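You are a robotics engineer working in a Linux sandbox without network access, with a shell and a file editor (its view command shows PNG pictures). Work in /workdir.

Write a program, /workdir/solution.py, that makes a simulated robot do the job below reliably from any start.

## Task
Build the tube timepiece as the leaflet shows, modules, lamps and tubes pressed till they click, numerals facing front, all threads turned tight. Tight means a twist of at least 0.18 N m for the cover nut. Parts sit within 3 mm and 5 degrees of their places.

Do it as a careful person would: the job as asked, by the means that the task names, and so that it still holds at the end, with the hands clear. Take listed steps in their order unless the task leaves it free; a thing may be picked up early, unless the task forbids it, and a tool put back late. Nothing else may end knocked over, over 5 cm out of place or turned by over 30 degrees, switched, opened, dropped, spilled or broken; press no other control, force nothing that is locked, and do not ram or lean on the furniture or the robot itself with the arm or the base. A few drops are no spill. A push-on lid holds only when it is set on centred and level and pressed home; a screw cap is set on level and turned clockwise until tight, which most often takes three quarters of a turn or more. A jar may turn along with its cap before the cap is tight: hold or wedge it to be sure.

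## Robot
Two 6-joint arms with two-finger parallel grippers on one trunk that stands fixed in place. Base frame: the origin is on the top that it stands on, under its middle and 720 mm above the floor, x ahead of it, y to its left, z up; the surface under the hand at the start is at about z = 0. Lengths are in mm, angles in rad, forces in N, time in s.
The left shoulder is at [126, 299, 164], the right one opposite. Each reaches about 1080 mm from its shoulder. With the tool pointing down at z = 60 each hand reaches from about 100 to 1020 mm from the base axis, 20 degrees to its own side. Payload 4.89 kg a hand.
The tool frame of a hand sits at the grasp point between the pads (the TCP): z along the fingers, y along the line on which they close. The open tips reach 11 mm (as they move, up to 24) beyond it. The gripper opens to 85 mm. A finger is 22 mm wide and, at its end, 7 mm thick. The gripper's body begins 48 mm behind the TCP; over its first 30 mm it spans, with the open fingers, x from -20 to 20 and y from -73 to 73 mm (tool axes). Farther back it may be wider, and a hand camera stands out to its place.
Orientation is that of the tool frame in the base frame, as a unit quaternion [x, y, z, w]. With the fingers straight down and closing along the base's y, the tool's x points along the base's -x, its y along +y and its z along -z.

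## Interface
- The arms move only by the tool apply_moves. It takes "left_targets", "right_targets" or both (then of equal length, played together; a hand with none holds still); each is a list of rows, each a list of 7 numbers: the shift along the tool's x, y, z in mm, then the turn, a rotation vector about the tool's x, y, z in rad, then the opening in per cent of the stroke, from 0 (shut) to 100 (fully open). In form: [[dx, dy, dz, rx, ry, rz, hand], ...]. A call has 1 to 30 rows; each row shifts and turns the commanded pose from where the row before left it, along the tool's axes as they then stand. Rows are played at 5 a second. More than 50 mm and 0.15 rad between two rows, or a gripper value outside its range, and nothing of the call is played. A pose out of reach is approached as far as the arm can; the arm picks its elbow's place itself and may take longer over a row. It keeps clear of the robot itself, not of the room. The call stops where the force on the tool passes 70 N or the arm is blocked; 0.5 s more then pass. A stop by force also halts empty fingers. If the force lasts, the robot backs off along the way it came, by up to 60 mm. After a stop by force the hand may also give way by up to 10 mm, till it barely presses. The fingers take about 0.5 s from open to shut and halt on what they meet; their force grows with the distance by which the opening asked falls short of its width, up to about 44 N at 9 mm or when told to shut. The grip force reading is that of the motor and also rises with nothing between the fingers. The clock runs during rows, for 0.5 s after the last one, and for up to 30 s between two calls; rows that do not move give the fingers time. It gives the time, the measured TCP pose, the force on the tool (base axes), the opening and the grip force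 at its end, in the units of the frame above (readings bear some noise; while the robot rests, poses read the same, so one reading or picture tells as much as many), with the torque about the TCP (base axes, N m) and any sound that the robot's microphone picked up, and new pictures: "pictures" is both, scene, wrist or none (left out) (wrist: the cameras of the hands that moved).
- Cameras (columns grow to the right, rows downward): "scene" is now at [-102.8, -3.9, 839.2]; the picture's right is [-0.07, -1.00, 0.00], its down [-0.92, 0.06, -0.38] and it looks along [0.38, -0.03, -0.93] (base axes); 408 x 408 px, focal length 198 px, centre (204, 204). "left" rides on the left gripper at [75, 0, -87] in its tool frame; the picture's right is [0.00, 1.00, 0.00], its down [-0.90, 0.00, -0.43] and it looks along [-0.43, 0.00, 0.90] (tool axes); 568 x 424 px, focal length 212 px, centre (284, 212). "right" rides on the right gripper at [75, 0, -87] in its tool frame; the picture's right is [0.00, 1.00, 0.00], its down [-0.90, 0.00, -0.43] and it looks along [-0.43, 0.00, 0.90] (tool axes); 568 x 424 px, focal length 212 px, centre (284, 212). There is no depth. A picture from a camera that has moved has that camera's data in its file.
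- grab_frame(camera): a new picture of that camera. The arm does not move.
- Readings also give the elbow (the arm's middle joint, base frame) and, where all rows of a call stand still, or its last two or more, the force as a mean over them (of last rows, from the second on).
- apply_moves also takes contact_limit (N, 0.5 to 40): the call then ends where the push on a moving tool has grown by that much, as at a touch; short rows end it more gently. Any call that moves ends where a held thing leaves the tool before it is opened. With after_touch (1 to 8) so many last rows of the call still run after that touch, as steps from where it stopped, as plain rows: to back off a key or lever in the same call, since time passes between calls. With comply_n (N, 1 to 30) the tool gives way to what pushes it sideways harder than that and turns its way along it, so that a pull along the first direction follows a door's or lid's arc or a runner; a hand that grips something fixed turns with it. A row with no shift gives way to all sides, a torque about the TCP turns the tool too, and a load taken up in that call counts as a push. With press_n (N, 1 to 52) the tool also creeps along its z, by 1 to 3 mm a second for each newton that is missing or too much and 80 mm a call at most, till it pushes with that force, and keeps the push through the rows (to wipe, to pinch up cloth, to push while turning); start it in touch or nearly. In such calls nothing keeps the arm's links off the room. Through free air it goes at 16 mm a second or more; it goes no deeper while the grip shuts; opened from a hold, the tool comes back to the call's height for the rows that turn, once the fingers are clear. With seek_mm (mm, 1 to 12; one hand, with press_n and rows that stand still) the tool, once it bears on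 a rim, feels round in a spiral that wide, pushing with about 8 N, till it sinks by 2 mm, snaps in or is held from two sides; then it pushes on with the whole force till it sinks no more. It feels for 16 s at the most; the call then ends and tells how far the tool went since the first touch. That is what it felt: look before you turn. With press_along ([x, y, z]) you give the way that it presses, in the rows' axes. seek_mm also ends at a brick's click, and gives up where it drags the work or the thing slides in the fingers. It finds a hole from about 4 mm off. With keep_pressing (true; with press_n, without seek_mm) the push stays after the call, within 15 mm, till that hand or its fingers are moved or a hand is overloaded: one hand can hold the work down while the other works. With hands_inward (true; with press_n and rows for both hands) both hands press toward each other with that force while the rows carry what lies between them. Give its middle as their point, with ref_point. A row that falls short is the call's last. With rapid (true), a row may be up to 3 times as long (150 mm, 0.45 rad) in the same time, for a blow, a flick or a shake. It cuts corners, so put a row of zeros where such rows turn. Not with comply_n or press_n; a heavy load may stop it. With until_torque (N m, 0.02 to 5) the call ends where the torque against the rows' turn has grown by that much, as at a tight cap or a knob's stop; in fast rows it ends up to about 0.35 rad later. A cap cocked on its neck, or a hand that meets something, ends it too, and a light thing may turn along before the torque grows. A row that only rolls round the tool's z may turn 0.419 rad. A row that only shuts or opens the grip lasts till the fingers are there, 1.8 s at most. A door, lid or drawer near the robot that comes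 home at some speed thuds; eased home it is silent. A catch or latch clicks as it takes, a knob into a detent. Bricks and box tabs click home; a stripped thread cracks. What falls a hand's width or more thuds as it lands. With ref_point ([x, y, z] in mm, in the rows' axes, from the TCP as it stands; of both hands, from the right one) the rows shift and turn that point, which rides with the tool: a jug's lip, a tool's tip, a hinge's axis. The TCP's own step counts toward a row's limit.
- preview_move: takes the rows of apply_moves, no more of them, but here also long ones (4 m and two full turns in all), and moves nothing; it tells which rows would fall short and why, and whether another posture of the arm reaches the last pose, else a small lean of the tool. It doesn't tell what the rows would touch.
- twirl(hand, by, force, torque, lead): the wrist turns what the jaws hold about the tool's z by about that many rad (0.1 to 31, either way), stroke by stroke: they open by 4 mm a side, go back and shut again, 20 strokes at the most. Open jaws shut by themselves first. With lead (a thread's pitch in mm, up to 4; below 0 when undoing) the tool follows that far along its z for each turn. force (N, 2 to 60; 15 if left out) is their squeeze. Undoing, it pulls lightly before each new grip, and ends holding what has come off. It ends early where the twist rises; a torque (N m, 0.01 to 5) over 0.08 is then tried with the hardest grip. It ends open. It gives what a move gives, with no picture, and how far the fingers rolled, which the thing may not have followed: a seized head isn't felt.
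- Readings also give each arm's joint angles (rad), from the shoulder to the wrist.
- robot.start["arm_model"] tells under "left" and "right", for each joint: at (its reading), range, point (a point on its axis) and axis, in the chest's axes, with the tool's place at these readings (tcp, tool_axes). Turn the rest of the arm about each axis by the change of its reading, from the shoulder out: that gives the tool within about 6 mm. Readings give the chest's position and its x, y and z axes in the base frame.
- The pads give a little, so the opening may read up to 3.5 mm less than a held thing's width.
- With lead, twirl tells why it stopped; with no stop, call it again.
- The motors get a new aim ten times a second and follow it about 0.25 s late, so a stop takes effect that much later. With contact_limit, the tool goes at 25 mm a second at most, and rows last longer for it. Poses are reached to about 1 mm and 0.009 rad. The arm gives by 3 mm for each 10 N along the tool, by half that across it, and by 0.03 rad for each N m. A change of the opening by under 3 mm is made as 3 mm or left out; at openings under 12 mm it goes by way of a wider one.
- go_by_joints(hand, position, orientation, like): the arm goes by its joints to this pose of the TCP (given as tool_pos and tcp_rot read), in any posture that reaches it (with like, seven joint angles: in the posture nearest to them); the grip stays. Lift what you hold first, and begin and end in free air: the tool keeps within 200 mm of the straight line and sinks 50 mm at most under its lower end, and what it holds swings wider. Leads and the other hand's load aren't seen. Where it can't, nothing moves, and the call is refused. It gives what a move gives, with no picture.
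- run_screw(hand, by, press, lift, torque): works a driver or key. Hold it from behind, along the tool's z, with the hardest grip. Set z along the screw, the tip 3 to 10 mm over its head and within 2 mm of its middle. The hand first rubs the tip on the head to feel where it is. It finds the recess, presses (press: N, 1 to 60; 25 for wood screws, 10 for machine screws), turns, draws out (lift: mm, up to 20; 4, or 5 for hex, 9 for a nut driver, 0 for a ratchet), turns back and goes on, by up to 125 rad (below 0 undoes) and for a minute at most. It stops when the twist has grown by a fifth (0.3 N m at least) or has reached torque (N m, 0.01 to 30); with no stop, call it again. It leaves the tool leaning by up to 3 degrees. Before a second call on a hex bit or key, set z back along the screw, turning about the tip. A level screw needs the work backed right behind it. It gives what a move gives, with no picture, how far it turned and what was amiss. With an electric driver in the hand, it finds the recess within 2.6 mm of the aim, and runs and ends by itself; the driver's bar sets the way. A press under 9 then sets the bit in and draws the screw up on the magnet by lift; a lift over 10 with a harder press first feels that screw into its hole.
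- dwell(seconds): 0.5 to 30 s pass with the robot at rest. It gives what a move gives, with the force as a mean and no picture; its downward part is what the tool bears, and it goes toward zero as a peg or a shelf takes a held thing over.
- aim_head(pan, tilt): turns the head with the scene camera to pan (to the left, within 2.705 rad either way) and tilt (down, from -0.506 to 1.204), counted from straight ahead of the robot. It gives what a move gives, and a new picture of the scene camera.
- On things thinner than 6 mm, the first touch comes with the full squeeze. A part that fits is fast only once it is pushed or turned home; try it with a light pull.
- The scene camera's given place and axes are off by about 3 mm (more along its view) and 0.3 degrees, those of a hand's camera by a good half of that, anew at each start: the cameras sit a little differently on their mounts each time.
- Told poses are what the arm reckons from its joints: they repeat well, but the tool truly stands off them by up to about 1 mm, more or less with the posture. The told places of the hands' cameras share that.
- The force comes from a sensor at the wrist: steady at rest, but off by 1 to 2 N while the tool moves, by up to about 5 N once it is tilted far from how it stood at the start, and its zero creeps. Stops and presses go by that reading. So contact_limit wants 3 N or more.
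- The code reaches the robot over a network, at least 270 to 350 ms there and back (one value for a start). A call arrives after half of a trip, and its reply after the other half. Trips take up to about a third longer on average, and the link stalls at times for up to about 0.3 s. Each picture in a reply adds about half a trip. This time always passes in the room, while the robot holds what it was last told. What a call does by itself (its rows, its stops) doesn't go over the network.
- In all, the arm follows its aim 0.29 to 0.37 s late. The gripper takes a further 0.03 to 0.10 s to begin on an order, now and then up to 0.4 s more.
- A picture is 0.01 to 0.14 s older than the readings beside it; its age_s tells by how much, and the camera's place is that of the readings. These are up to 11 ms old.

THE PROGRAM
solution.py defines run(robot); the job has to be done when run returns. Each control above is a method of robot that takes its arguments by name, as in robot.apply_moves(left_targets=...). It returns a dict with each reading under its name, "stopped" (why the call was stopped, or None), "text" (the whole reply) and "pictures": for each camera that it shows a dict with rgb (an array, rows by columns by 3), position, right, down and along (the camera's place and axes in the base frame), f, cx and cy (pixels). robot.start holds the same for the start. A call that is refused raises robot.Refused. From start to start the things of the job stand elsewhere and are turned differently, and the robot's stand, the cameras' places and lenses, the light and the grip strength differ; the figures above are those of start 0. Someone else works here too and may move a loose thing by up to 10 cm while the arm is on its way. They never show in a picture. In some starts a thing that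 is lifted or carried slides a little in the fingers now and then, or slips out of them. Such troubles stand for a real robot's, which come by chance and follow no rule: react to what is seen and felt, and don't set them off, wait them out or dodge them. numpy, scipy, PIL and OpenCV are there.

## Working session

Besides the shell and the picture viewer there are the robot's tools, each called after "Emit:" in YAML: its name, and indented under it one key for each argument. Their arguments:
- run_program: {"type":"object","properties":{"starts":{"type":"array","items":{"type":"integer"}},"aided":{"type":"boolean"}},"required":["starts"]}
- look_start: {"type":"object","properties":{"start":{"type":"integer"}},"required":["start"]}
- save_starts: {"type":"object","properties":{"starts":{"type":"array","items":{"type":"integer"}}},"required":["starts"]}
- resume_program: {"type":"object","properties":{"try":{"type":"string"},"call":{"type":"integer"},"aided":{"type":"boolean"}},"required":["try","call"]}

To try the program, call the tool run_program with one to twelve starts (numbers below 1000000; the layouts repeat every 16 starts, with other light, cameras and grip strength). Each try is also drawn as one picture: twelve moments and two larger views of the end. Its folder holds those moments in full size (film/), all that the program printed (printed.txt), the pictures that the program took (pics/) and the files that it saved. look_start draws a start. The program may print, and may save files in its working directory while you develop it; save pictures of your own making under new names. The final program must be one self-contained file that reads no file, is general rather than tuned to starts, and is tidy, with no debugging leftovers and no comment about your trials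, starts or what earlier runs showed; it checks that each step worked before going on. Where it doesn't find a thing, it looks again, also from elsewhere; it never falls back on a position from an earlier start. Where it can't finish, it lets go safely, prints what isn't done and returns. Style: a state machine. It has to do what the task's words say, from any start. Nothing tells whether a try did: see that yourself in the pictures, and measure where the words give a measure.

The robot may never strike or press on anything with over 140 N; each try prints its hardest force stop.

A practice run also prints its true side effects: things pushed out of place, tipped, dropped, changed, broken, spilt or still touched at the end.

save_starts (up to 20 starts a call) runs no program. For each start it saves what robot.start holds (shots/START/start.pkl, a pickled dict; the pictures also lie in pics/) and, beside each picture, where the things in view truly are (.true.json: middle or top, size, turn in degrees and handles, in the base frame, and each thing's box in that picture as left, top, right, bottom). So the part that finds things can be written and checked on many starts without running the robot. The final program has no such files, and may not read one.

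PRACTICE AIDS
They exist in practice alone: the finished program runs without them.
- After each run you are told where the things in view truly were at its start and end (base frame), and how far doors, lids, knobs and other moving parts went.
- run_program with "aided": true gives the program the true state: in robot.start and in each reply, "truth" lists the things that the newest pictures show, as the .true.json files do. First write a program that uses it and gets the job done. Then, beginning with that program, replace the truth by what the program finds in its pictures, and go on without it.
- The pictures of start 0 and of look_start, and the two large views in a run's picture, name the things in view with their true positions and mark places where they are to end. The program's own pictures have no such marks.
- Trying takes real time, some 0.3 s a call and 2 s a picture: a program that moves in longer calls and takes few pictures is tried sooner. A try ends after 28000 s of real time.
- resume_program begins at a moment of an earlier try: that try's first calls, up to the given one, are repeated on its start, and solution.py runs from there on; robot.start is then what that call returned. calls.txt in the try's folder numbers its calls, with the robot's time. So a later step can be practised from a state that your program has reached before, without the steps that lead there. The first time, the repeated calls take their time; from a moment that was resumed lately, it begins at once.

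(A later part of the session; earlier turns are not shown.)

```bash
cd /workdir && sed -n 260,600p src/k_build.py
```

```text
        spots = lattice(np.arange(160, bench.far - 70, 15), np.arange(bench.left - MAT_LENGTH, bench.left, 15), [0])
        room = Clutter(solids_of(self.chart.apart_from(thing))).distances(spots + 10 * Z)
        from_arms = np.hypot(spots[:, 0] - SHOULDER[0], np.abs(spots[:, 1]) + SHOULDER[1])
        ease = np.minimum(room, thing.kind.radius + 50) + np.minimum(from_arms, 300)
        ease -= np.maximum(np.abs(spots[:, 1]) - 280, 0)
        return spots[np.argmin(np.linalg.norm(spots - thing.middle, axis=1) - 20 * ease)]

    def fetch(self):
        """Goes over the part, makes sure that the robot accepts the whole way, and looks once more."""
        cell, thing, grasp = self.cell, self.thing, self.grasp
        tool, final = thing.frame @ inverse(grasp.held), self.place @ inverse(grasp.held)
        turns = [] if self.seat is None else working_turns(cell.planner(grasp.hand, thing), thing.kind, final,
                                                           grasp.pinch.width + RELEASE)
        cell.arms[grasp.hand].opening = grasp.opening
        try:
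            cell.go(grasp.hand, shifted(tool, HOVER * way_out(tool)), shifted(tool, HOVER / 2 * way_out(tool)), tool)
            cell.way(self.arm, [shifted(final, HOVER * Z), final, *[spun(final, angle) for angle in turns]],
                     carry(grasp.held, thing.kind.points), thing)
        except Blocked:
            self.patience -= 4
            return self.plan_detour if self.seat is None else self.plan
        seen = self.chart.judge([cell.view(cell.shoot())], thing)
        print('      hover',seen.merit,(seen.frame-thing.frame)[:3,3],angle_between(seen.frame,thing.frame))
        if seen.merit < 0.4:
            raise Trouble(f'the {thing.kind.name} is not as it was')
        thing.frame = seen.frame
        return self.take

    def take(self):
        """Closes the fingers on the part and lifts it, unless it sits in its socket already."""
        arm, thing, grasp = self.arm, self.thing, self.grasp
        tool = thing.frame @ inverse(grasp.held)
        self.failed.append(tool)
        arm.line(on_grid(shifted(tool, 24 * way_out(tool))))
        arm.settle(arm.aim)
        unloaded = arm.force[2]
        if arm.feel(on_grid(tool), 6, 4):
            raise Trouble(f'the fingers met something on their way to the {thing.kind.name}')
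        if abs(arm.grip(0) - grasp.pinch.width) > 2.5:
            raise Trouble(f'the fingers did not close on the {thing.kind.name}')
        self.chart.load, self.pecks, arm.heard = thing, 0, []
        self.chart.held = self.taken = pose(carry(inverse(arm.measured), tool[:3, 3]) * (1, 0, 1)) @ grasp.held
        if self.engaged:
            return self.screw if thing.kind is NUT else self.press_home
        start = arm.aim
        stuck = arm.feel(shifted(start, 9 * Z), 12, 3)
        print('      weight %.1f'%(unloaded-arm.force[2]))
        if stuck or unloaded - arm.force[2] > 3.5:
            arm.feel(start, 12)
            self.let_go()
            raise Trouble(f'the {thing.kind.name} does not come free')
        arm.line(shifted(start, HOVER * Z))
        self.failed.pop()
        return self.bring

    # Setting it in

    def measure_load(self, view):
        """Measures how the part sits in the fingers, starting from how it was taken."""
        chart, tool, kind = self.chart, self.arm.measured, self.thing.kind
        frame = tool @ self.taken
        pivot = pose(carry(frame, self.grasp.pinch.point), tool[:3, :3])
        seen, share = home_in([view], kind, frame, (1.5, 0.6, 0.2, 0.1, 0.3, 0.5 * (kind.period > 0)), pivot=pivot)
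        def show(F): return '%s %s'%((inverse(tool)@F-self.taken)[:3,3],np.degrees(Rotation.from_matrix((inverse(tool)@F@inverse(self.taken))[:3,:3]).as_rotvec()).round(1))
        print('      load %.2f'%share,show(seen),'gap',self.arm.gap)
        if share < 0.3:
            raise Trouble(f'the {kind.name} does not show in the fingers')
        chart.held = inverse(tool) @ seen

    def look_past_load(self):
        """Measures the part in hand, and the plinth or holder that is to take it, in one picture."""
        view = self.cell.view(self.cell.shoot())
        self.measure_load(view)
        load = Thing(self.thing.kind, self.arm.measured @ self.chart.held)
        self.chart.measure(self.host, view, solids_of([load], glass=True))

    def over(self, height, offset=0.0):
        """The hand's pose that holds the part so high over its place."""
        level = self.thing.kind is NUT and self.seat is not None
        return aim_for(self.chart.held, shifted(self.place, height * Z + offset), level)

    def bring(self):
        """Carries the part over its place."""
        try:
            self.cell.go(self.arm.hand, self.over(HOVER), self.over(0))
        except Blocked:
            self.patience -= 4
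            return self.plan_anew
        if not self.host:
            return self.set_down
        self.look_past_load()
        return self.align if distance(self.over(HOVER), self.arm.aim) < 6 else self.bring

    def set_down(self):
        """Lowers the part till it stands on the spare spot."""
        self.arm.line(self.over(8))
        self.arm.feel(shifted(self.arm.aim, -14 * Z))
        return self.release

    def align(self):
        """Holds the part just over its socket, and corrects the hand until one picture shows the two in line.

        After a miss it aims a little to the side. A nut is first aimed beside its stud, to learn the stud's height.
        """
        arm, kind = self.arm, self.thing.kind
        offsets = [2.5 * arm.aim[:3, 1]] * (kind is NUT) + PECKS
        if self.pecks >= len(offsets):
            raise Trouble(f'the {kind.name} does not go in')
        offset, ends = offsets[self.pecks], np.outer((1, -1), X) * (kind.radius - 10) * (kind.period > 0)
        for attempt in range(4):
            tool = self.over(kind.entry + 5, offset)
            if attempt and np.allclose(tool, arm.aim, atol=0.004):
                break
            if arm.feel(tool, 6, 8):
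                raise Trouble(f'the {kind.name} met something above its seat')
            arm.settle(tool)
            self.look_past_load()
            miss = np.abs(carry(arm.measured @ self.chart.held, ends) - carry(self.place, ends) - offset)[:, :2].max()
            print('      miss %.2f'%miss,self.chart.plinth.frame[:3,3],'%.2f'%yaw_of(self.chart.plinth.frame))
            if miss > 6:
                return self.bring
            if miss < 0.4 + 0.1 * attempt + 0.6 * (kind is COVER or kind is NUT and not self.pecks):
                break
        return self.set_in

    def set_in(self):
        """Lowers the part till it touches and tries whether it is in. The socket's rim tells its true height."""
        arm, kind = self.arm, self.thing.kind
        arm.heard, above = [], arm.aim
        arm.feel(shifted(arm.aim, -(self.height + 1.5) * Z))
        touch, inside = self.height, kind.entry - 1.3 if kind is NUT else 3.5
        if touch > 3.5:
            arm.press(17 if kind in MODULES else 6)
        if kind is TUBE and self.seat is not None and self.height > inside:
            self.find_keyway()
        height = self.height
        print('      peck',self.pecks,'touch %.1f height %.1f'%(touch,self.height),arm.force,arm.heard,(arm.measured@self.chart.held-self.place)[:2,3])
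        sunk = kind is not NUT and height < touch - (0.9 if kind in MODULES else 3)
        self.engaged = sunk or height < inside and (self.pecks or kind is not NUT)
        if not self.engaged:
            arm.ease()
            self.engaged = arm.feel(above, 3.5) and kind in MODULES
        if self.engaged and self.seat is None:
            return self.release
        if self.engaged:
            return {NUT: self.screw, TUBE: self.face_front}.get(kind, self.press_home)
        self.taken = inverse(above) @ shifted(above @ self.taken, np.clip(kind.entry - height, -4, 4) * Z)
        self.chart.held = inverse(above) @ shifted(above @ self.chart.held, np.clip(kind.entry - height, -4, 4) * Z)
        self.pecks += 1
        return self.align

    def turn_under_push(self, degrees, step, **options):
        """Turns the hand counterclockwise while it pushes lightly. Returns whether the twist stopped it."""
        arm = self.arm
        count = max(1, round(abs(degrees) / step))
        stop = arm.play([spun(arm.aim, degrees * row / count) for row in range(1, count + 1)], press_n=4,
                        press_along=(-arm.aim[2, :3]).tolist(), **options)
        arm.aim = shifted(arm.aim, ((arm.measured - arm.aim)[2, 3] - arm.GIVE * max(arm.force[2], 0)) * Z)
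        return bool(stop)

    def find_keyway(self):
        """Turns the tube to and fro till its key drops in."""
        for degrees in (SWEEP, -2 * SWEEP):
            self.turn_under_push(degrees, 3, until_torque=0.08)
            if self.height < 3.5:
                return

    def press_home(self):
        """Presses the part down; one that snaps in, ever harder till it clicks."""
        arm, kind = self.arm, self.thing.kind
        for force in (18, 25, 32, 39, 46) if kind in SNAPPING else (6, 6, 9, 12):
            if kind not in SNAPPING and self.height > 2:
                arm.feel(shifted(arm.aim, -(self.height + 1.5) * Z))
            arm.press(force)
            print('      press',force,'height %.1f'%self.height,arm.force,arm.heard)
            if arm.clicked if kind in SNAPPING else self.height < 2:
                arm.ease()
                return self.release
        arm.ease()
        if kind in MODULES:
            return self.press_board
        raise Trouble(f'the {kind.name} does not go home')

    def press_board(self):
        """Loosens the hold on a module that sticks half way, and presses on its board with the fingertips."""
        arm = self.arm
        arm.grip(self.grasp.pinch.width + 3)
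        for force in (10, 20, 30, 40, 50):
            arm.press(force)
            print('      board',force,'height %.1f'%self.height,arm.force,arm.heard)
            if arm.clicked:
                break
        arm.ease()
        if not arm.clicked:
            raise Trouble(f'the {self.thing.kind.name} does not click')
        return self.release

    def face_front(self):
        """Feels for both ends of the tube's play in its keyway and leaves it midway."""
        arm, ends = self.arm, []
        arm.ease()
        start = arm.aim
        for sign in (1, -1):
            arm.play(straight(arm.aim, spun(start, sign * 30), 5, 1.2), until_torque=0.06)
            ends.append(wrap(yaw_of(arm.measured @ inverse(start))))
        print('      ends',np.round(ends,1),arm.heard)
        arm.follow(straight(arm.aim, spun(start, np.mean(ends) if 19 < ends[0] - ends[1] < 32 else 0), 5, 3))
        arm.settle(arm.aim)
        return self.press_home

    def screw(self):
        """Turns the nut down, stroke by stroke, till it is tight."""
        arm, chart = self.arm, self.chart
        start, depth, opening = on_grid(arm.aim), self.grasp.held[2, 3], self.grasp.pinch.width + RELEASE
        span = max(stroke(self.cell.planner(arm.hand), start, opening), 2 * STROKE)
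        for _ in range(3300 // span + 2):
            if self.turn_under_push(-span, 15, until_torque=0.1):
                for _ in range(12):
                    print('      twist %.2f'%arm.twist,'height %.1f'%self.height)
                    if arm.twist > TIGHT:
                        if self.height > 3.5:
                            raise Trouble('the nut jams before it is down')
                        return self.release
                    self.turn_under_push(-4, 2)
            print('      stroke',span,'height %.1f'%self.height,arm.force,arm.twist)
            level = (arm.measured @ chart.held)[2, 3]
            arm.grip(opening)
            back = wrap(yaw_of(start @ inverse(arm.aim)) - 170) + 170
            arm.play([spun(arm.aim, back * share) for share in np.linspace(0, 1, int(back / 22) + 2)[1:]])
            arm.settle(pose((*start[:2, 3], round(level + depth)), start[:3, :3]))
            chart.held = shifted(chart.held, ((arm.measured @ chart.held)[2, 3] - level) * Z)
            if abs(arm.grip(0) - self.grasp.pinch.width) > 2.5:
                raise Trouble('the nut came off its stud')
        raise Trouble('the nut does not get tight')

    def release(self):
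        """Opens the fingers and draws them off the part."""
        arm, thing = self.arm, self.thing
        thing.frame, thing.seated = self.place, self.seat is not None
        self.let_go()
        self.patience -= 20 * (not thing.seated)
        return self.check if thing.seated else self.locate

    def let_go(self):
        arm = self.arm
        self.chart.load, self.engaged = None, False
        arm.grip(self.grasp.pinch.width + RELEASE)
        arm.line(on_grid(shifted(arm.aim, HOVER * way_out(arm.aim))))
        arm.settle(arm.aim)

    def check(self):
        """Makes sure that the part has stayed on its seat: by its click if it has one, else by pictures."""
        thing, chart = self.thing, self.chart
        if thing.kind in SNAPPING and not self.arm.clicked:
            thing.seated = False
            raise Trouble(f'the {thing.kind.name} sprang out again')
        if thing.kind not in SNAPPING:
            shot = self.cell.shoot()
            if not self.shows_seated(shot):
                shot = self.cell.look_at(thing.middle, NEAR, 30, [shot.picture['position']])
                if shot and not self.shows_seated(shot):
                    chart.things.remove(thing)
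                    raise Trouble(f'the {thing.kind.name} is not on its seat')
        self.open.remove(self.seat)
        self.patience, self.failed, self.cell.shunned = PATIENCE, [], []
        return self.choose

    def shows_seated(self, shot):
        thing, view = self.thing, self.cell.view(shot)
        self.chart.measure(self.chart.plinth, view)
        share = fit([view], thing.kind, thing.frame, (1, 1, 0.3, 0, 0, 0.5), solids_of(self.chart.apart_from(thing)))[1]
        print('      check %.2f'%share,'z %.1f'%(home_in([view], thing.kind, thing.frame, (.2, .2, 3, 0, 0, 0.2), solids_of(self.chart.apart_from(thing)))[0]-thing.frame)[2,3])
        return share > 0.35

    # Ending, well or not

    def recover(self):
        """Gets the hand clear and takes the work up again where it can."""
        arm, chart = self.arm, self.chart
        self.cell.shunned = []
        if chart is None or chart.floor:
            return self.prepare
        dropped = chart.load and arm.gap < self.grasp.pinch.width - 4
        if dropped:
            self.hint = (arm.measured @ chart.held)[:3, 3]
            chart.things.remove(chart.load)
            chart.load, self.engaged = None, False
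        if chart.load and self.engaged:
            return self.back_out
        if not chart.load and arm.opening == 0:
            arm.grip(self.grasp.opening)
        if arm.aim[2, 3] < 130:
            arm.feel(on_grid(shifted(arm.aim, 45 * Z)), 10, 4)
        arm.settle(on_grid(arm.aim))
        return self.search if dropped else self.bring if chart.load else self.choose

    def back_out(self):
        """Draws a part that would not go home out of its socket. If it sticks, it is left there and taken anew."""
        arm = self.arm
        arm.ease()
        start = arm.aim
        if arm.opening == 0 and not arm.feel(shifted(start, (self.thing.kind.entry + 5 - self.height) * Z), 3.5):
            self.engaged, self.pecks = False, self.pecks + 1
            return self.align
        arm.feel(start)
        self.thing.frame = shifted(self.place, max(self.height, 0) * Z)
        self.let_go()
        return self.plan

    def carry_away(self):
        """Takes a part that is still in hand over a free spot."""
        arm, chart = self.arm, self.chart
        if chart and chart.load and not self.engaged:
            self.cell.go(arm.hand, shifted(arm.aim, self.free_spot() + HOVER * Z - (arm.aim @ chart.held)[:3, 3]))

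    def put_down(self):
        if self.chart and self.chart.load:
            self.arm.feel(shifted(self.arm.aim, -self.arm.aim[2, 3] * Z), 4, 4)
            self.let_go()

    def stand_up(self):
        if self.chart:
            self.cell.park(self.arm.hand)


def run(robot):
    Builder(robot).run()
```

```bash
cd /workdir && cat src/c_space.py src/d_body.py; cat dev/c3.py dev/x_dbg.py sm.sh lg.sh
```

```text
def tip_reach(opening):
    """How far the fingertips stand beyond the tool's origin at this opening."""
    return np.sqrt(57.5 ** 2 - (opening / 2 - 5.5) ** 2) - 33


def lattice(*axes):
    return np.stack(np.meshgrid(*axes, indexing='ij'), axis=-1).reshape(-1, len(axes)).astype(float)


FINGER = np.vstack([lattice((-11, -4, 4, 11), (0, 7.5), (0, -7, -14)),
                    lattice((-11, -4, 4, 11), (0, 7, 14), (-20, -29, -38)),
                    lattice((-19, -10, 0, 10, 19), (0, 10, 20, 31), (-46, -58))])


def finger_points(opening):
    finger = FINGER + (0, opening / 2, tip_reach(opening))
    return np.vstack([finger, finger * (1, -1, 1)])


# ---------------------------------------------------------------- the bench and what stands on it

@dataclass
class Solid:
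    """A box or, with a radius, a cylinder. Bores are round holes through it: place along x and radius."""
    frame: np.ndarray
    half: tuple
    radius: float = 0.0
    colour: str = 'any'
    bores: tuple = ()
    edged: bool = True

    def moved(self, frame):
        return replace(self, frame=frame @ self.frame)

    def points(self):
        spans = [np.linspace(-h, h, max(2, int(h / 6) + 2)) for h in self.half]
        points = lattice(*spans)
        if self.radius:
            points[:, :2] *= self.radius / np.maximum(np.hypot(*points[:, :2].T), self.radius)[:, None]
        return carry(self.frame, points)

    def corners(self):
        return carry(self.frame, (DRUM if self.radius else CUBE) * self.half)


CUBE = lattice((1, -1), (1, -1), (1, -1))
DRUM = np.array([(np.cos(angle), np.sin(angle), z) for z in (1, -1) for angle in np.arange(16) * np.pi / 8])


def block(x, y, length, width, bottom, top, colour='any', **more):
    return Solid(pose((x, y, (bottom + top) / 2)), (length / 2, width / 2, (top - bottom) / 2), 0, colour, **more)


def cylinder(x, y, radius, bottom, top, colour='any', **more):
    return Solid(pose((x, y, (bottom + top) / 2)), (radius, radius, (top - bottom) / 2), radius, colour, **more)


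class Clutter:
    """Distances from points to a set of solids."""

    def __init__(self, solids, hollow=False):
        solids = list(solids) or [block(0, 0, 1, 1, -100, -99)]
        frames = np.array([inverse(solid.frame) for solid in solids])
        self.axes, self.offsets = frames[:, :3, :3].transpose(0, 2, 1), frames[:, None, :3, 3]
        self.radii = np.array([solid.radius for solid in solids])[:, None]
        self.half = np.array([solid.half for solid in solids])[:, None]
        self.bores = [(index, *bore) for index, solid in enumerate(solids) for bore in solid.bores] if hollow else []

    def distances(self, points):
        local = points @ self.axes + self.offsets
        beyond = np.abs(local) - self.half
        x, y = beyond[..., 0] + self.radii, beyond[..., 1] + self.radii
        side = np.hypot(np.maximum(x, 0), np.maximum(y, 0)) + np.minimum(np.maximum(x, y), 0) - self.radii
        for index, place, radius in self.bores:
            side[index] = np.maximum(side[index], radius - np.hypot(local[index, :, 0] - place, local[index, :, 1]))
        z = beyond[..., 2]
        return (np.hypot(np.maximum(side, 0), np.maximum(z, 0)) + np.minimum(np.maximum(side, z), 0)).min(0)


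MAT_DEPTH, MAT_LENGTH = 218, 900


@dataclass
class Bench:
    """The bench, told by the far and left edges of the kit's mat. Leaflets stand behind the mat."""
    far: float
    left: float

    def clearance(self, points, radii):
        x, y, z = (points + np.outer(radii, (1, 1, -1))).T
        lean = 5 + 0.5 * np.maximum(points[:, 2] - radii / 4, 0)
        beside_leaflet = np.abs(points[:, 1] - self.left + 520) > 170 - radii
        behind = np.maximum(self.far + np.where(beside_leaflet, np.minimum(lean, 40), lean) - x, z - 275)
        over_neighbour = np.minimum(np.minimum(z - 230, self.far - 50 - x), self.left + 230 - y)
        return min(behind.min(), np.maximum(self.left + 135 - y, over_neighbour).min())

    def holds(self, points, margin=0):
        """Which points lie over the part of the bench that belongs to this kit."""
        x, y = points[..., 0], points[..., 1]
        return ((x > -40 - margin) & (x < self.far + 15 + margin)
                & (y > self.left - MAT_LENGTH - 130 - margin) & (y < self.left + 120 + margin))

    def on_mat(self, points):
        return ((np.abs(points[..., 0] - self.far + MAT_DEPTH / 2) < MAT_DEPTH / 2)
                & (np.abs(points[..., 1] - self.left + MAT_LENGTH / 2) < MAT_LENGTH / 2))


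class Planner:
    """Tells whether a pose is free for one arm and finds ways between poses, keeping off the shunned postures."""
    LOW_LINKS = LINK_OF >= list(LINKS).index('wrist1')
    BULK = LOW_LINKS & (LINK_OF != list(LINKS).index('pads'))

    def __init__(self, hand, other_joints, bench, solids, floor=0.0, shunned=()):
        self.hand, self.bench, self.clutter, self.floor = hand, bench, Clutter(solids), floor
        self.shunned = np.reshape(shunned, (-1, 6))
        self.others = forward(HANDS[hand == 'right'], other_joints)[1]

    def room(self, tool, opening, load=None):
        """The arm's room from the robot itself, and the hand's room from everything else."""
        q = joints_for(self.hand, tool)
        if q is None:
            return -99.0, -99.0
        spheres = forward(self.hand, q)[1]
        own = min(self_clearance(spheres, self.others), *(160 * np.linalg.norm(self.shunned - q, axis=1) - 30),
                  *(150 * np.minimum(q - JOINT_LOW, JOINT_HIGH - q)))
        if own < -20:
            return own, -99.0
        points = carry(tool, finger_points(opening) if load is None else np.vstack([finger_points(opening), load]))
        radii = np.concatenate([RADII[self.BULK] + 8, np.zeros(len(points))])
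        near = np.vstack([spheres[self.BULK], points])
        things = (np.minimum(self.clutter.distances(near), near[:, 2] - self.floor) - radii).min()
        walls = min(self.bench.clearance(spheres, RADII), self.bench.clearance(points, np.zeros(len(points))))
        return own, min(things, walls)

    def sees(self, tool, target):
        """Whether the line from the hand's camera to the target is clear of the robot and of tall things."""
        ray = np.linspace(target, carry(tool, CAMERA), 30)[1:]
        spheres = forward(self.hand, joints_for(self.hand, tool))[1]
        behind = LINK_OF < list(LINKS).index('wrist1')
        robot = np.vstack([np.column_stack([spheres, RADII])[behind], np.column_stack([self.others, RADII]), MAST])
        return (gaps(ray, robot[:, :3]) - robot[:, 3]).min() > 14 and self.clutter.distances(ray[3:]).min() > 4

    def sweep(self, start, goal):
        """Poses along the straight way through joint space; near the bench at evenly changing height."""
        first, last = joints_for(self.hand, start), joints_for(self.hand, goal)
        count = max(2, int(distance(start, goal) / 46), int(angle_between(start, goal) / 8))
        while True:
            path = [forward(self.hand, q)[0] for q in np.linspace(first, last, count)]
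            if max(start[2, 3], goal[2, 3]) < 400:
                for tool, height in zip(path, np.linspace(start[2, 3], goal[2, 3], count)):
                    tool[2, 3] = height
            if all(distance(a, b) < 46 and angle_between(a, b) < 8 for a, b in zip(path, path[1:])):
                return path
            count += 1 + count // 8

    def route(self, start, goal, opening, load=None):
        """A free path of poses from start to goal, as low and as direct as may be, or None."""
        ends = [(end, self.room(end, opening, load)) for end in (start, goal)]

        def free(tool):
            wanted = np.min([np.add(room, -1 + max(distance(tool, end) - 25, 0) / 3) for end, room in ends], axis=0)
            return np.all(np.array(self.room(tool, opening, load)) >= np.clip(wanted, (-15, -20), (12, 14)))

        def leg(a, b):
            if not (free(a) and free(b)):
                return None
            path = self.sweep(a, b)
            halves = [straight(p, q, 23)[0] for p, q in zip(path, path[1:])]
            if not all(free(tool) for tool in path[::4] + path + halves):
                return None
            jumps = np.diff([joints_for(self.hand, tool) for tool in path], axis=0)
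            return [*path[1:], b] if np.abs(jumps).max() < 0.45 else None

        def raised(tool, height):
            return shifted(tool, max(height - tool[2, 3], 0) * Z)

        for height in (0, 110, 135, 160, 200):
            stops = [start, raised(start, height), raised(goal, height), goal]
            legs = [leg(a, b) for a, b in zip(stops, stops[1:]) if not np.allclose(a, b)]
            if all(legs):
                return sum(legs, [])
        return self.explore(start, goal, leg, [raised(end, 170) for end in (start, goal)])

    def escape(self, start, opening, load=None):
        """The shortest straight way from a cramped pose to a free one on which the room never shrinks."""
        if min(self.room(start, opening, load)) < 0:
            for step in sorted(lattice(range(-320, 81, 40), range(-320, 321, 40), (40, 80, 120)), key=np.linalg.norm):
                if min(self.room(shifted(start, step), opening, load)) > 15:
                    path = straight(start, shifted(start, step), 25)
                    rooms = [min(*self.room(tool, opening, load), 15) for tool in [start, *path]]
                    if np.all(rooms > np.maximum.accumulate(rooms) - 3):
                        return path
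        return []

    def explore(self, start, goal, leg, stops):
        """Grows ways from both ends through ever more distant stops until two of them meet."""
        first, last = joints_for(self.hand, start), joints_for(self.hand, goal)
        if first is None or last is None:
            return None
        chance, sides = np.random.default_rng(0), ([[start]], [[goal]])
        for spread in np.linspace(0.2, 1.2, 250):
            q = first + chance.random() * (last - first) + spread * chance.normal(size=6) * (1, .6, .7, .5, .3, .5)
            stop = stops.pop() if stops else forward(self.hand, np.clip(q, JOINT_LOW + 0.1, JOINT_HIGH - 0.1))[0]
            ways = []
            for side in sides:
                near = sorted(side, key=lambda way: 10 * len(way) + distance(way[-1], stop))[:4]
                ways.append(next((way + path for way in near if (path := leg(way[-1], stop))), None))
                if ways[-1]:
                    side.append(ways[-1])
            if all(ways):
                return ways[0][1:] + ways[1][-2::-1]
        return None


# ---------------------------------------------------------------- moving the robot

class Trouble(Exception):
    """A step did not go as it should; the state machine decides how to go on."""


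class Blocked(Trouble):
    """The arm has no way to where it should go; it has not moved."""


def told_pose(reply, hand):
    return pose(reply[hand + '_tool_pos'], Rotation.from_quat(reply[hand + '_tcp_rot']).as_matrix())


def on_grid(tool):
    """The nearest pose that the arm can take: it moves in steps of 1 mm and half a degree."""
    result = pose(np.round(tool[:3, 3]), tool[:3, :3])
    if lean_of(tool @ DOWN) < 0.3:
        result[:3, :3] = (turn(Z, np.round(2 * yaw_of(tool @ DOWN)) / 2) @ DOWN)[:3, :3]
    return result


class Arm:
    """One arm. It keeps track of the pose that it was last told to take."""
    GIVE = 0.35

    def __init__(self, robot, hand):
        self.robot, self.hand, self.reply = robot, hand, robot.start
        self.aim = self.measured
        self.opening = min(self.gap, 85.0)
        self.heard = []

    @property
    def measured(self):
        return told_pose(self.reply, self.hand)

    @property
    def joints(self):
        return np.delete(self.reply[self.hand + '_joint angles'], 2)

    @property
    def gap(self):
        return self.reply[self.hand + '_finger_gap']

    @property
    def force(self):
        return np.array(self.reply[self.hand + '_ft_force'])

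    @property
    def twist(self):
        return self.reply[self.hand + '_torque'][2]

    @property
    def clicked(self):
        """Whether the last that was heard is a part snapping in, and not one popping out."""
        return self.heard[-1:] == ['snap']

    def rows(self, path):
        rows = []
        for start, goal in zip([self.aim, *path], path):
            step = inverse(start) @ goal
            spin = Rotation.from_matrix(step[:3, :3]).as_rotvec()
            rows.append([*step[:3, 3].tolist(), *spin.tolist(), float(min(self.opening / 0.85, 100))])
        return {self.hand + '_targets': rows}

    def play(self, path, **options):
        """Plays the poses as rows. Returns why the arm stopped short, or None."""
        for first in range(0, len(path), 30):
            batch = path[first:first + 30]
            self.reply = self.robot.apply_moves(**self.rows(batch), **options)
            self.heard += re.findall('snap|pop', ' '.join(re.findall('heard: (.*)', self.reply['text'])))
            stop = self.reply['stopped']
            if stop and 'measured one' in stop:
                self.aim = self.measured
            elif stop:
                self.aim = self.nearest([self.aim, *batch])
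            else:
                self.aim = batch[-1]
            if stop:
                return stop
        return None

    def nearest(self, path):
        fine = [tool for a, b in zip(path, path[1:]) for tool in [a, *straight(a, b, 0.25, 0.25)]]
        measured = self.measured
        return min(fine, key=lambda tool: distance(tool, measured) + angle_between(tool, measured))

    def near_aim(self, tolerance):
        return distance(self.aim, self.measured) < tolerance and angle_between(self.aim, self.measured) < tolerance / 2

    def follow(self, path):
        """Goes along a path through free air and makes sure that it got there."""
        stop = self.play(path)
        if not stop and not self.near_aim(3):
            print('      lag',(self.measured-self.aim)[:3,3],angle_between(self.aim,self.measured),len(path))
            stop = self.rest(2)
        if not stop and not self.near_aim(3) and self.near_aim(15):
            print('      off',(self.measured-self.aim)[:3,3],angle_between(self.aim,self.measured))
            self.settle(self.aim)
        if stop or not self.near_aim(3):
            self.aim = self.measured
            raise Trouble(f'the {self.hand} arm stopped short: {stop or "it was held back"}')

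    def line(self, goal, step=40.0):
        self.follow(straight(self.aim, goal, step))

    def rest(self, rows=1, **options):
        return self.play([self.aim] * rows, **options)

    def grip(self, opening):
        self.opening = opening
        self.rest()
        return self.gap

    def feel(self, goal, force=4.0, step=1.5):
        """Moves straight toward the goal until it touches. Returns whether it touched."""
        return bool(self.play(straight(self.aim, goal, step), contact_limit=force))

    def press(self, force, rows=5, **options):
        """Pushes straight down and keeps the push."""
        along = (-self.aim[2, :3]).tolist()
        self.rest(rows, press_n=force, press_along=along, **options)
        drift = self.measured[:3, 3] - self.GIVE * max(self.force[2], 0) * Z - self.aim[:3, 3]
        self.aim = shifted(self.aim, drift if 'seek_mm' in options else drift * Z)

    def ease(self):
        """Takes the push off without leaving the touch."""
        self.play([shifted(self.aim, (self.measured - self.aim)[2, 3] * Z)] * 2)

    def settle(self, tool):
        """Takes a nearby pose as an absolute aim, which ends any doubt about the pose last told."""
        q = joints_for(self.hand, tool)
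        try:
            self.reply = self.robot.go_by_joints(
                hand=self.hand, position=tool[:3, 3].tolist(), like=np.insert(q, 2, 0).tolist(),
                orientation=Rotation.from_matrix(tool[:3, :3]).as_quat().tolist())
            self.aim = self.measured if self.reply['stopped'] else tool
        except self.robot.Refused:
            self.play(straight(self.aim, tool, 40))

    def balks_at(self, path, beyond=()):
        """The first pose of a path, or of the stops beyond it, that the robot finds out of reach; else None."""
        stops = [*path[::-1 - len(path) // (30 - len(beyond))][::-1], *beyond]
        try:
            short = re.search(r'fall short: row (\d+)', self.robot.preview_move(**self.rows(stops))['text'])
        except self.robot.Refused:
            return None
        return stops[int(short[1]) - 1] if short else None
exec(open('/workdir/dev/lib.py').read()); exec(open('/workdir/dev/shots.py').read())
def why(hand,tool):
    q=joints_for(hand,tool); S=forward(hand,q)[1]; O=forward(HANDS[hand=='right'],PARKED)[1]; N=list(LINKS)
    g=np.where(MAY_MEET,gaps(S,S)-RADII[:,None]-RADII,999); i,j=np.unravel_index(g.argmin(),g.shape)
    h=gaps(S,O)-RADII[:,None]-RADII; k,l=np.unravel_index(h.argmin(),h.shape)
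    m=gaps(S,MAST[:,:3])-RADII[:,None]-MAST[:,3]; a,b=np.unravel_index(m.argmin(),m.shape)
    return 'q %s self %.0f %s-%s other %.0f %s-%s mast %.0f %s-%d'%(q,g.min(),N[LINK_OF[i]],N[LINK_OF[j]],h.min(),N[LINK_OF[k]],N[LINK_OF[l]],m.min(),N[LINK_OF[a]],b)


import pickle, time, traceback
np.set_printoptions(precision=2, suppress=True, linewidth=200)
import builtins
_log=open('log.txt','w')
def print(*a,**k): builtins.print(*a,file=_log,flush=True)
def pack(solids): return [(s.frame,s.half,s.radius) for s in solids]
_shoot=Cell.shoot; _count=[0]; _last=[None]
def shoot(self):
    shot=_shoot(self); a=self.arm; c=self.chart
    pickle.dump(dict(hand=shot.hand,pic=shot.picture,blockers=pack(shot.blockers),aim=a.aim,measured=a.measured,truth=_truth[0],gap=a.gap,lenses=self.lenses,taken=_builder[0].taken,pinch=_builder[0].grasp and _builder[0].grasp.pinch.point,bench=(c.bench.far,c.bench.left),things=[(t.kind.name,t.frame,t.merit,t.seated) for t in c.things],load=c.load and c.things.index(c.load),held=c.held,t=a.reply['time_s']),open('s%03d.pkl'%_count[0],'wb'))
    print('   shot',_count[0],shot.hand,'t',a.reply['time_s'],a.aim[:3,3],'yaw %.0f lean %.0f'%(yaw_of(a.aim@DOWN),lean_of(a.aim@DOWN)),flush=True); _count[0]+=1
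    if _truth[0] and c.load:
        F=a.measured@_builder[0].taken; mid=carry(F,c.load.kind.middle); name=_names[c.load.kind]
        T=sorted([t for t in _truth[0] if t['name']==name],key=lambda t:np.linalg.norm(t['centre']-mid))
        if T: t=T[0]; print('      TRUE',name,'off(tool)',((t['centre']-mid)@a.measured[:3,:3]).round(1),'dyaw %.0f'%wrap(t['yaw']-yaw_of(F)),'tilt %s/%.0f'%(t['tilt'],lean_of(F)))
        else: print('      TRUE none')
    return shot
Cell.shoot=shoot
_states=open('states.pkl','wb'); _raw=open('raw.pkl','wb')
_KINDS={k.name:k for k in list(globals().values()) if isinstance(k,Kind)}
def _plain(o,memo):
    if isinstance(o,Kind): return ('#kind',o.name)
    if isinstance(o,Spy): return ('#robot',)
    if type(o).__name__ in ('Builder','Cell','Arm','Chart','Bench','Thing','Grasp','Pinch'):
        if id(o) in memo: return ('#ref',id(o))
        memo[id(o)]=1
        return ('#obj',id(o),type(o).__name__,{k:_plain(v,memo) for k,v in vars(o).items()})
    if isinstance(o,dict): return {k:_plain(v,memo) for k,v in o.items() if k not in('pictures','truth','text','arm_model')}
    if isinstance(o,(list,tuple)): return type(o)(_plain(v,memo) for v in o)
    return o
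def _revive(o,memo,robot):
    if isinstance(o,tuple) and o and isinstance(o[0],str) and o[0][0]=='#':
        if o[0]=='#kind': return _KINDS[o[1]]
        if o[0]=='#robot': return robot
        if o[0]=='#ref': return memo[o[1]]
        r=memo[o[1]]=object.__new__(globals()[o[2]]); r.__dict__.update({k:_revive(v,memo,robot) for k,v in o[3].items()}); return r
    if isinstance(o,dict): return {k:_revive(v,memo,robot) for k,v in o.items()}
    if isinstance(o,(list,tuple)): return type(o)(_revive(v,memo,robot) for v in o)
    return o
def _trace(name):
    f=getattr(Builder,name)
    def g(self):
        t0=time.process_time()
        pickle.dump((_calls[0],name,_plain(self,{})),_states); _states.flush()
        if 'STOP' in globals() and STOP(self,name): print('STOP'); self.open=[]; return None
        try: return f(self)
        finally:
            th=self.thing; x=''
            if name in('survey',): x='; '.join('%s %s y%.0f t%.0f m%.2f'%(t.kind.name[:8],t.frame[:3,3].round(),yaw_of(t.frame),lean_of(t.frame),t.merit) for t in self.chart.things)
            if name in('locate','read_tube'): x='%s %s y%.0f t%.0f m%.2f'%(th.kind.name,th.frame[:3,3],yaw_of(th.frame),lean_of(th.frame),th.merit)
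            if name[:4]=='plan' and self.grasp and self.open: G=self.grasp; x='%s seat %s cost %.0f lean %.0f/%.0f open %.0f'%(G.hand,self.seat,G.cost,lean_of(th.frame@inverse(G.held)@DOWN),lean_of(self.place@inverse(G.held)@DOWN),G.opening)
            if name not in('choose','bring','align','set_in','release','press_home','fetch','face_front'): print('['+name+']','t',self.arm.reply['time_s'],'call',_calls[0],'cpu %.1f'%(time.process_time()-t0),x)
    g.__name__=name; setattr(Builder,name,g)
for _n in 'prepare survey choose search locate read_tube plan plan_detour plan_anew fetch take back_out bring align press_board set_down set_in press_home face_front screw release check recover stand_up'.split(): _trace(_n)
_calls=[0]; _truth=[None]; _builder=[None]
_names={SUPPLY:'supply module',CONTROLLER:'controller module',TIMEKEEPER:'timekeeper module',SPACER:'cover spacer',COVER:'clock cover',NUT:'cover nut',LAMP:'dot lamp',TUBE:'digit tube'}
class Spy:
    def __init__(s,r): s.r=r; s.start=r.start; s.Refused=r.Refused
    def __getattr__(s,n):
        def f(**k):
            _calls[0]+=1
            try: rep=getattr(s.r,n)(**k); t=rep['text']
            except s.Refused as e:
                pickle.dump((_calls[0],n,k,{'text':'REFUSED %s'%e}),_raw); print('      ! REFUSED',n,_calls[0],e); raise
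            pickle.dump((_calls[0],n,k,{a:b for a,b in rep.items() if a not in('pictures','truth')}),_raw); _raw.flush()
            if n!='preview_move' and (rep.get('stopped') and 'force on the tool changed' not in rep['stopped'] or 'heard' in t): print('      !',n,_calls[0],rep.get('stopped'),re.findall(r'heard: (.*)',t))
            if k.get('pictures') and rep.get('truth'): _truth[0]=rep['truth']['things'] if isinstance(rep['truth'],dict) and 'things' in rep['truth'] else rep['truth']
            return rep
        return f
def run(robot):
    _builder[0]=Builder(Spy(robot))
    try:
        if 'SNAP' in globals():
            call,name,plain=pickle.loads(__import__('base64').b64decode(SNAP)); b=_builder[0]=_revive(plain,{},Spy(robot)); _calls[0]=call
            if 'patch' in globals(): name=patch(b) or name
            b.prepare,first=(lambda: (b.__dict__.pop('prepare'),getattr(b,name))[1]),None
        _builder[0].run()
    except Exception: print(traceback.format_exc()[-2500:]); builtins.print(traceback.format_exc()[-200:])
#!/bin/sh
# usage: sm.sh RUN -> troubles of each start
for d in /workdir/runs/$1_start*; do
echo "== $(basename $d) checks $(grep -c '^\[check' $d/log.txt) $(grep '^\[' $d/log.txt | tail -1 | cut -c1-40) real $(stat -c %y $d/log.txt | cut -c12-16)"
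grep -v "^ \|^\[\|lens\|^right_\|^left_\|^chest\|^head" $d/log.txt | cut -c1-${2:-130} | uniq -c | head -${3:-14}
done
#!/bin/sh
# usage: lg.sh START [width]
d=$(ls -d /workdir/runs/*_start$1 | tail -1)
grep -v "^      [a-z ]* \[.*(z" $d/log.txt | cut -c1-${2:-170}
```

```bash
cd /workdir && cat dev/shots.py dev/lib.py | cut -c1-260; ./sm.sh 045 110 8
```

```text
exec(open('/workdir/dev/truth.py').read())
KINDS={k.name:k for k in (PLINTH,COVER,TUBE_HOLDER,MODULE_HOLDER,COVER_REST,*MODULES,NUT,SPACER,LAMP,TUBE)}
def rundir(s): return sorted(glob.glob('/workdir/runs/*_start%d'%s))[-1] if isinstance(s,int) else '/workdir/runs/'+s
def things_of(d):
    out=[]
    for n,F,m,seat in d['things']:
        out.append(Thing(KINDS[n],F,m,bool(seat)))
    return out
def shotview(d,lenses=None,things=None):
    M,z=(lenses or d['lenses']).get(d['hand'],(np.eye(4),1))
    v=View(d['pic'],(d['measured'] if M[0,3]>50 else camera_pose(d['pic']))@M,[Solid(*b) for b in d['blockers']],z); v.balance(Bench(*d['bench']),solids_of(things_of(d) if things is None else things,True)); return v
def shots(s): return [load(f) for f in sorted(glob.glob(rundir(s)+'/s[0-9]*.pkl'))]
def edge_items(v,things,col=(255,255,0)): return [(carry(t.frame,visible_edges(v,t.kind,t.frame,solids_of([o for o in things if o is not t]))[:,:3]),col) for t in things]
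import glob,pickle,sys,json,os
for f in sorted(glob.glob('/workdir/src/*.py')): exec(compile(open(f).read(),f,'exec'))
np.set_printoptions(precision=2,suppress=True,linewidth=200)
def save(name,im): cv2.imwrite('/workdir/view/'+name+'.png',np.ascontiguousarray(np.clip(im,0,255).astype(np.uint8)[...,::-1]))
MOUNT0=pose((75,0,-87),np.array([[0,-np.cos(.4443),-np.sin(.4443)],[1,0,0],[0,-np.sin(.4443),np.cos(.4443)]]))
def load(p): return pickle.load(open(p,'rb'))
def draw(view,items,k=3,crop=None,g=0.7,rot=True):
    im=(255*(np.clip(view.image,0,255)/255)**g).astype(np.uint8); im=cv2.resize(im,None,fx=k,fy=k,interpolation=cv2.INTER_CUBIC)
    for P,col in items:
        for x,y in ((view.project(P)+.5)*k-.5):
            if 0<=x<im.shape[1]-1 and 0<=y<im.shape[0]-1: im[int(y+.5),int(x+.5)]=col
    if crop is not None:
        x0,y0,x1,y1=[int(c*k) for c in crop]; P=400*k; im=np.pad(im,((P,P),(P,P),(0,0)))[max(y0+P,0):y1+P,max(x0+P,0):x1+P]
    return im[::-1,::-1] if rot else im
def tile(ims,c):
    H=max(i.shape[0] for i in ims); W=max(i.shape[1] for i in ims)
    ims=[np.pad(i,((0,H-i.shape[0]),(0,W-i.shape[1]),(0,0))) for i in ims]
    while len(ims)%c: ims.append(np.zeros_like(ims[0]))
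    return np.vstack([np.hstack(ims[i:i+c]) for i in range(0,len(ims),c)])
def around(view,p,w,h=None):
    c=view.project(np.array(p,float)); h=h or w; x,y=int(c[0]),int(c[1]); return (x-w,y-h,x+w,y+h)
== 045_start18 checks 11 [stand_up] t 1650.6 call 872 cpu 0.3  real 21:05
     13 align: the tube does not go in
      1 Not done: tube, tube, tube, tube, tube
== 045_start20 checks 16 [stand_up] t 1642.8 call 860 cpu 0.3  real 21:07
== 045_start22 checks 14 [stand_up] t 3059.3 call 1443 cpu 1.1  real 21:23
      1 take: the fingers did not close on the spacer
     15 fetch: the tube is not as it was
      1 Not done: tube, tube
== 045_start24 checks 0 [stand_up] t 430.5 call 203 cpu 4.4  real 20:41
     13 plan_detour: no way to take the supply module
      1 Not done: supply module, controller module, timekeeper module, spacer, spacer, cover, nut, nut, lamp, lamp, tu
== 045_start26 checks 16 [stand_up] t 1666.7 call 886 cpu 0.1  real 21:08
      1 plan_detour: no way to take the spacer
      5 bring: the tube does not show in the fingers
== 045_start27 checks 16 [stand_up] t 1735.2 call 852 cpu 0.1  real 21:08
== 045_start28 checks 6 [stand_up] t 748.2 call 408 cpu 1.1  real 20:47
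     15 bring: the nut does not show in the fingers
      1 Not done: nut, nut, lamp, lamp, tube, tube, tube, tube, tube, tube
== 045_start29 checks 10 [stand_up] t 1332.2 call 706 cpu 0.3  real 20:59
      2 bring: the tube does not show in the fingers
      1 align: the tube does not show in the fingers
      1 bring: the tube does not show in the fingers
      4 align: the tube does not show in the fingers
      1 bring: the tube does not show in the fingers
      3 align: the tube does not show in the fingers
      2 bring: the tube does not show in the fingers
      1 Not done: tube, tube, tube, tube, tube, tube
== 045_start30 checks 16 [stand_up] t 1526.7 call 842 cpu 0.3  real 21:05
      1 the lamp is no longer where it was
      1 align: the plinth does not show
     11 bring: the plinth does not show
== 045_start31 checks 2 [stand_up] t 656.5 call 387 cpu 0.9  real 20:47
     13 align: the timekeeper module does not go in
      1 Not done: timekeeper module, spacer, spacer, cover, nut, nut, lamp, lamp, tube, tube, tube, tube, tube, tube
```

```bash
cd /workdir && ./lg.sh 28 150 | grep -n "nut\|load\|TRUE" | head -40 | cut -c1-170; echo; ./lg.sh 29 150 | grep -n -B8 -A3 "does not show in" | head -50
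```

```text
27:      TRUE supply module off(tool) [-3.4 -0.  -0.9] dyaw -0 tilt 1/1
28:      load 0.88 [-3.99 -0.18 -0.13] [-0.1  0.2  0.4] gap 32.7
30:      TRUE supply module off(tool) [-3.   0.4 -0.6] dyaw -0 tilt 1/1
31:      load 0.73 [-3.98 -0.18 -0.08] [-0.   0.2 -0.2] gap 32.7
34:      TRUE supply module off(tool) [-3.   0.4 -0.7] dyaw -0 tilt 1/1
35:      load 0.73 [-3.95 -0.18 -0.08] [-0.   0.2 -0.1] gap 32.7
51:      TRUE controller module off(tool) [-0.5 -0.8 -0.3] dyaw 0 tilt 0/0
52:      load 0.87 [-0.66 -0.88  0.31] [0.  0.1 0.1] gap 20.1
54:      TRUE controller module off(tool) [-0.6 -1.2 -0.1] dyaw -0 tilt 0/0
55:      load 0.69 [-0.14 -0.86  0.11] [ 0.  -0.  -0.4] gap 20.1
58:      TRUE controller module off(tool) [-0.4 -1.3 -0.1] dyaw 0 tilt 1/1
59:      load 0.65 [-0.18 -0.86  0.13] [ 0.  -0.  -0.4] gap 20.1
77:      TRUE timekeeper module off(tool) [ 0.2 -0.4 -0.1] dyaw 1 tilt 1/1
78:      load 0.81 [-0.47 -0.39  0.24] [ 0.   0.1 -0.5] gap 19.5
80:      TRUE timekeeper module off(tool) [-0.5 -0.1 -1. ] dyaw 1 tilt 0/0
81:      load 0.65 [-0.21 -0.37  0.11] [ 0.  -0.  -0.4] gap 19.5
85:      TRUE timekeeper module off(tool) [-0.2 -0.   1.3] dyaw 1 tilt 1/1
86:      load 0.55 [ 0.51 -0.48  0.23] [-0.   0.  -0.1] gap 19.5
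89:      TRUE timekeeper module off(tool) [-0.3 -0.3  1.2] dyaw 1 tilt 0/0
90:      load 0.61 [ 0.45 -0.47  0.25] [-0.   0.1 -0.2] gap 19.5
106:      TRUE cover spacer off(tool) [-0.4 -0.2 -1. ] dyaw 114 tilt 1/1
107:      load 0.84 [-0.61 -0.29  0.17] [ 0.  -0.1  0. ] gap 14.1
109:      TRUE cover spacer off(tool) [-0.8 -0.5 -0.7] dyaw 114 tilt 1/1
110:      load 0.84 [-0.45 -0.23  0.1 ] [ 0.  -0.1  0. ] gap 14.1
126:      TRUE cover spacer off(tool) [ 0.5 -0.6  0.2] dyaw 177 tilt 1/1
127:      load 1.00 [-0.13 -0.3   0.12] [-0.  -0.1  0. ] gap 13.2
129:      TRUE cover spacer off(tool) [ 0.6  0.4 -0.5] dyaw 177 tilt 1/1
130:      load 0.83 [-0.07 -0.6   0.07] [-0. -0.  0.] gap 13.2
146:      TRUE clock cover off(tool) [ 0.4 -0.4  0.2] dyaw 180 tilt 1/1
147:      load 0.70 [-0.27 -0.19  0.9 ] [-0.1  0.1  0.1] gap 38.1
149:      TRUE clock cover off(tool) [-0.3 -0.5 -0.3] dyaw 180 tilt 1/1
150:      load 0.66 [-0.29 -0.18  0.76] [-0.   0.2  0.1] gap 38.1
161:[locate] t 556.0 call 298 cpu 2.2 nut [ 220.29 -393.01    0.  ] y0 t0 m0.80
168:      TRUE cover nut off(tool) [  0.1   0.1 -39.4] dyaw 135 tilt 1/0
169:      load 0.06 [ 0.67 -0.41  0.04] [-0. -0.  0.] gap 25.5
170:bring: the nut does not show in the fingers
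173:      TRUE cover nut off(tool) [ -0.1   0.2 -40. ] dyaw 135 tilt 1/0
174:      load 0.10 [-0.51 -0.56  0.02] [ 0. -0. -0.] gap 25.5
175:bring: the nut does not show in the fingers
178:      TRUE cover nut off(tool) [ -0.4   0.1 -39.6] dyaw 135 tilt 1/0

292-[plan] t 1060.0 call 533 cpu 0.1 right seat 10 cost 6 lean 0/0 open 31
293-   shot 76 right t 1065.3 [334. 367. 123.] yaw 4 lean 0
294-      hover 0.5829551286996426 [-0.    0.07  0.  ] 0.0
295-      weight 1.5
296-[take] t 1074.5 call 544 cpu 0.0 
297-   shot 77 right t 1083.8 [210.  18. 146.] yaw 166 lean 0
298-      TRUE digit tube off(tool) [-0.6 -0.2 -0.4] dyaw 0 tilt 1/0
299-      load 0.29 [-4.29  1.09 -0.13] [ 0.  -0.2 -0. ] gap 18.0
300:bring: the tube does not show in the fingers
301-[recover] t 1085.2 call 549 cpu 0.0 
302-   shot 78 right t 1088.0 [210.  18. 146.] yaw 166 lean 0
303-      TRUE digit tube off(tool) [-0.6 -0.2 -0.4] dyaw 0 tilt 1/0
304-      load 0.33 [-4.53  1.15 -0.11] [-0.  -0.3 -0. ] gap 18.0
305-   shot 79 right t 1092.6 [217.  18. 146.] yaw 166 lean 0
306-      TRUE digit tube off(tool) [-0.7 -0.3 -0.5] dyaw -0 tilt 0/0
307-      load 0.30 [-4.63  0.96 -0.03] [ 0.  -0.7 -0. ] gap 18.0
308:bring: the tube does not show in the fingers
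309-[recover] t 1094.0 call 557 cpu 0.0 
310-   shot 80 right t 1096.7 [217.  18. 146.] yaw 166 lean 0
311-      TRUE digit tube off(tool) [-0.7 -0.3 -0.5] dyaw -0 tilt 0/0
--
317-   shot 82 right t 1106.0 [213.  19. 104.] yaw 166 lean 1
318-      TRUE digit tube off(tool) [-0.6 -0.3  0.4] dyaw -0 tilt 1/0
319-      load 0.36 [-1.57  0.68  0.22] [-0.  -1.6  0. ] gap 18.0
320-      miss 0.41 [215.54 107.82   0.93] 75.83
321-      peck 0 touch 10.9 height 10.4 [ 0.  -0.7  3.6] [] [-0.82  0.71]
322-   shot 83 right t 1123.5 [212.  19. 108.] yaw 166 lean 2
323-      TRUE digit tube off(tool) [ 0.2 -0.2 -3.6] dyaw 0 tilt 2/2
324-      load 0.26 [-3.98  0.68  0.11] [-0.1 -1.5  0. ] gap 18.0
325:align: the tube does not show in the fingers
326-[recover] t 1128.3 call 577 cpu 0.0 
327-   shot 84 right t 1132.5 [212.  19. 150.] yaw 166 lean 2
328-      TRUE digit tube off(tool) [-0.9 -0.2 -3.3] dyaw 0 tilt 2/2
329-      load 0.28 [-5.39  1.29  0.05] [ 0.  -1.1 -0. ] gap 18.0
330:bring: the tube does not show in the fingers
331-[recover] t 1133.9 call 582 cpu 0.0 
332-   shot 85 right t 1136.6 [212.  19. 150.] yaw 166 lean 2
333-      TRUE digit tube off(tool) [-0.9 -0.2 -3.3] dyaw 0 tilt 2/2
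--
338-      miss 1.99 [215.71 107.92   0.6 ] 75.72
339-   shot 87 right t 1146.0 [214.  18. 107.] yaw 166 lean 1
340-      TRUE digit tube off(tool) [-0.6 -0.1 -3.1] dyaw 0 tilt 1/1
341-      load 0.31 [-4.    0.56  0.09] [-0.  -1.4  0. ] gap 18.0
342-      miss 1.24 [215.64 107.74   0.59] 75.73
343-   shot 88 right t 1149.9 [215.  18. 107.] yaw 166 lean 1
344-      TRUE digit tube off(tool) [-0.7  0.2 -3.1] dyaw 0 tilt 1/1
345-      load 0.28 [-3.05  0.17  0.01] [ 0.1 -0.6  0. ] gap 18.0
346:align: the tube does not show in the fingers
347-[recover] t 1154.7 call 596 cpu 0.0 
348-   shot 89 right t 1158.8 [215.  18. 150.] yaw 166 lean 1
```

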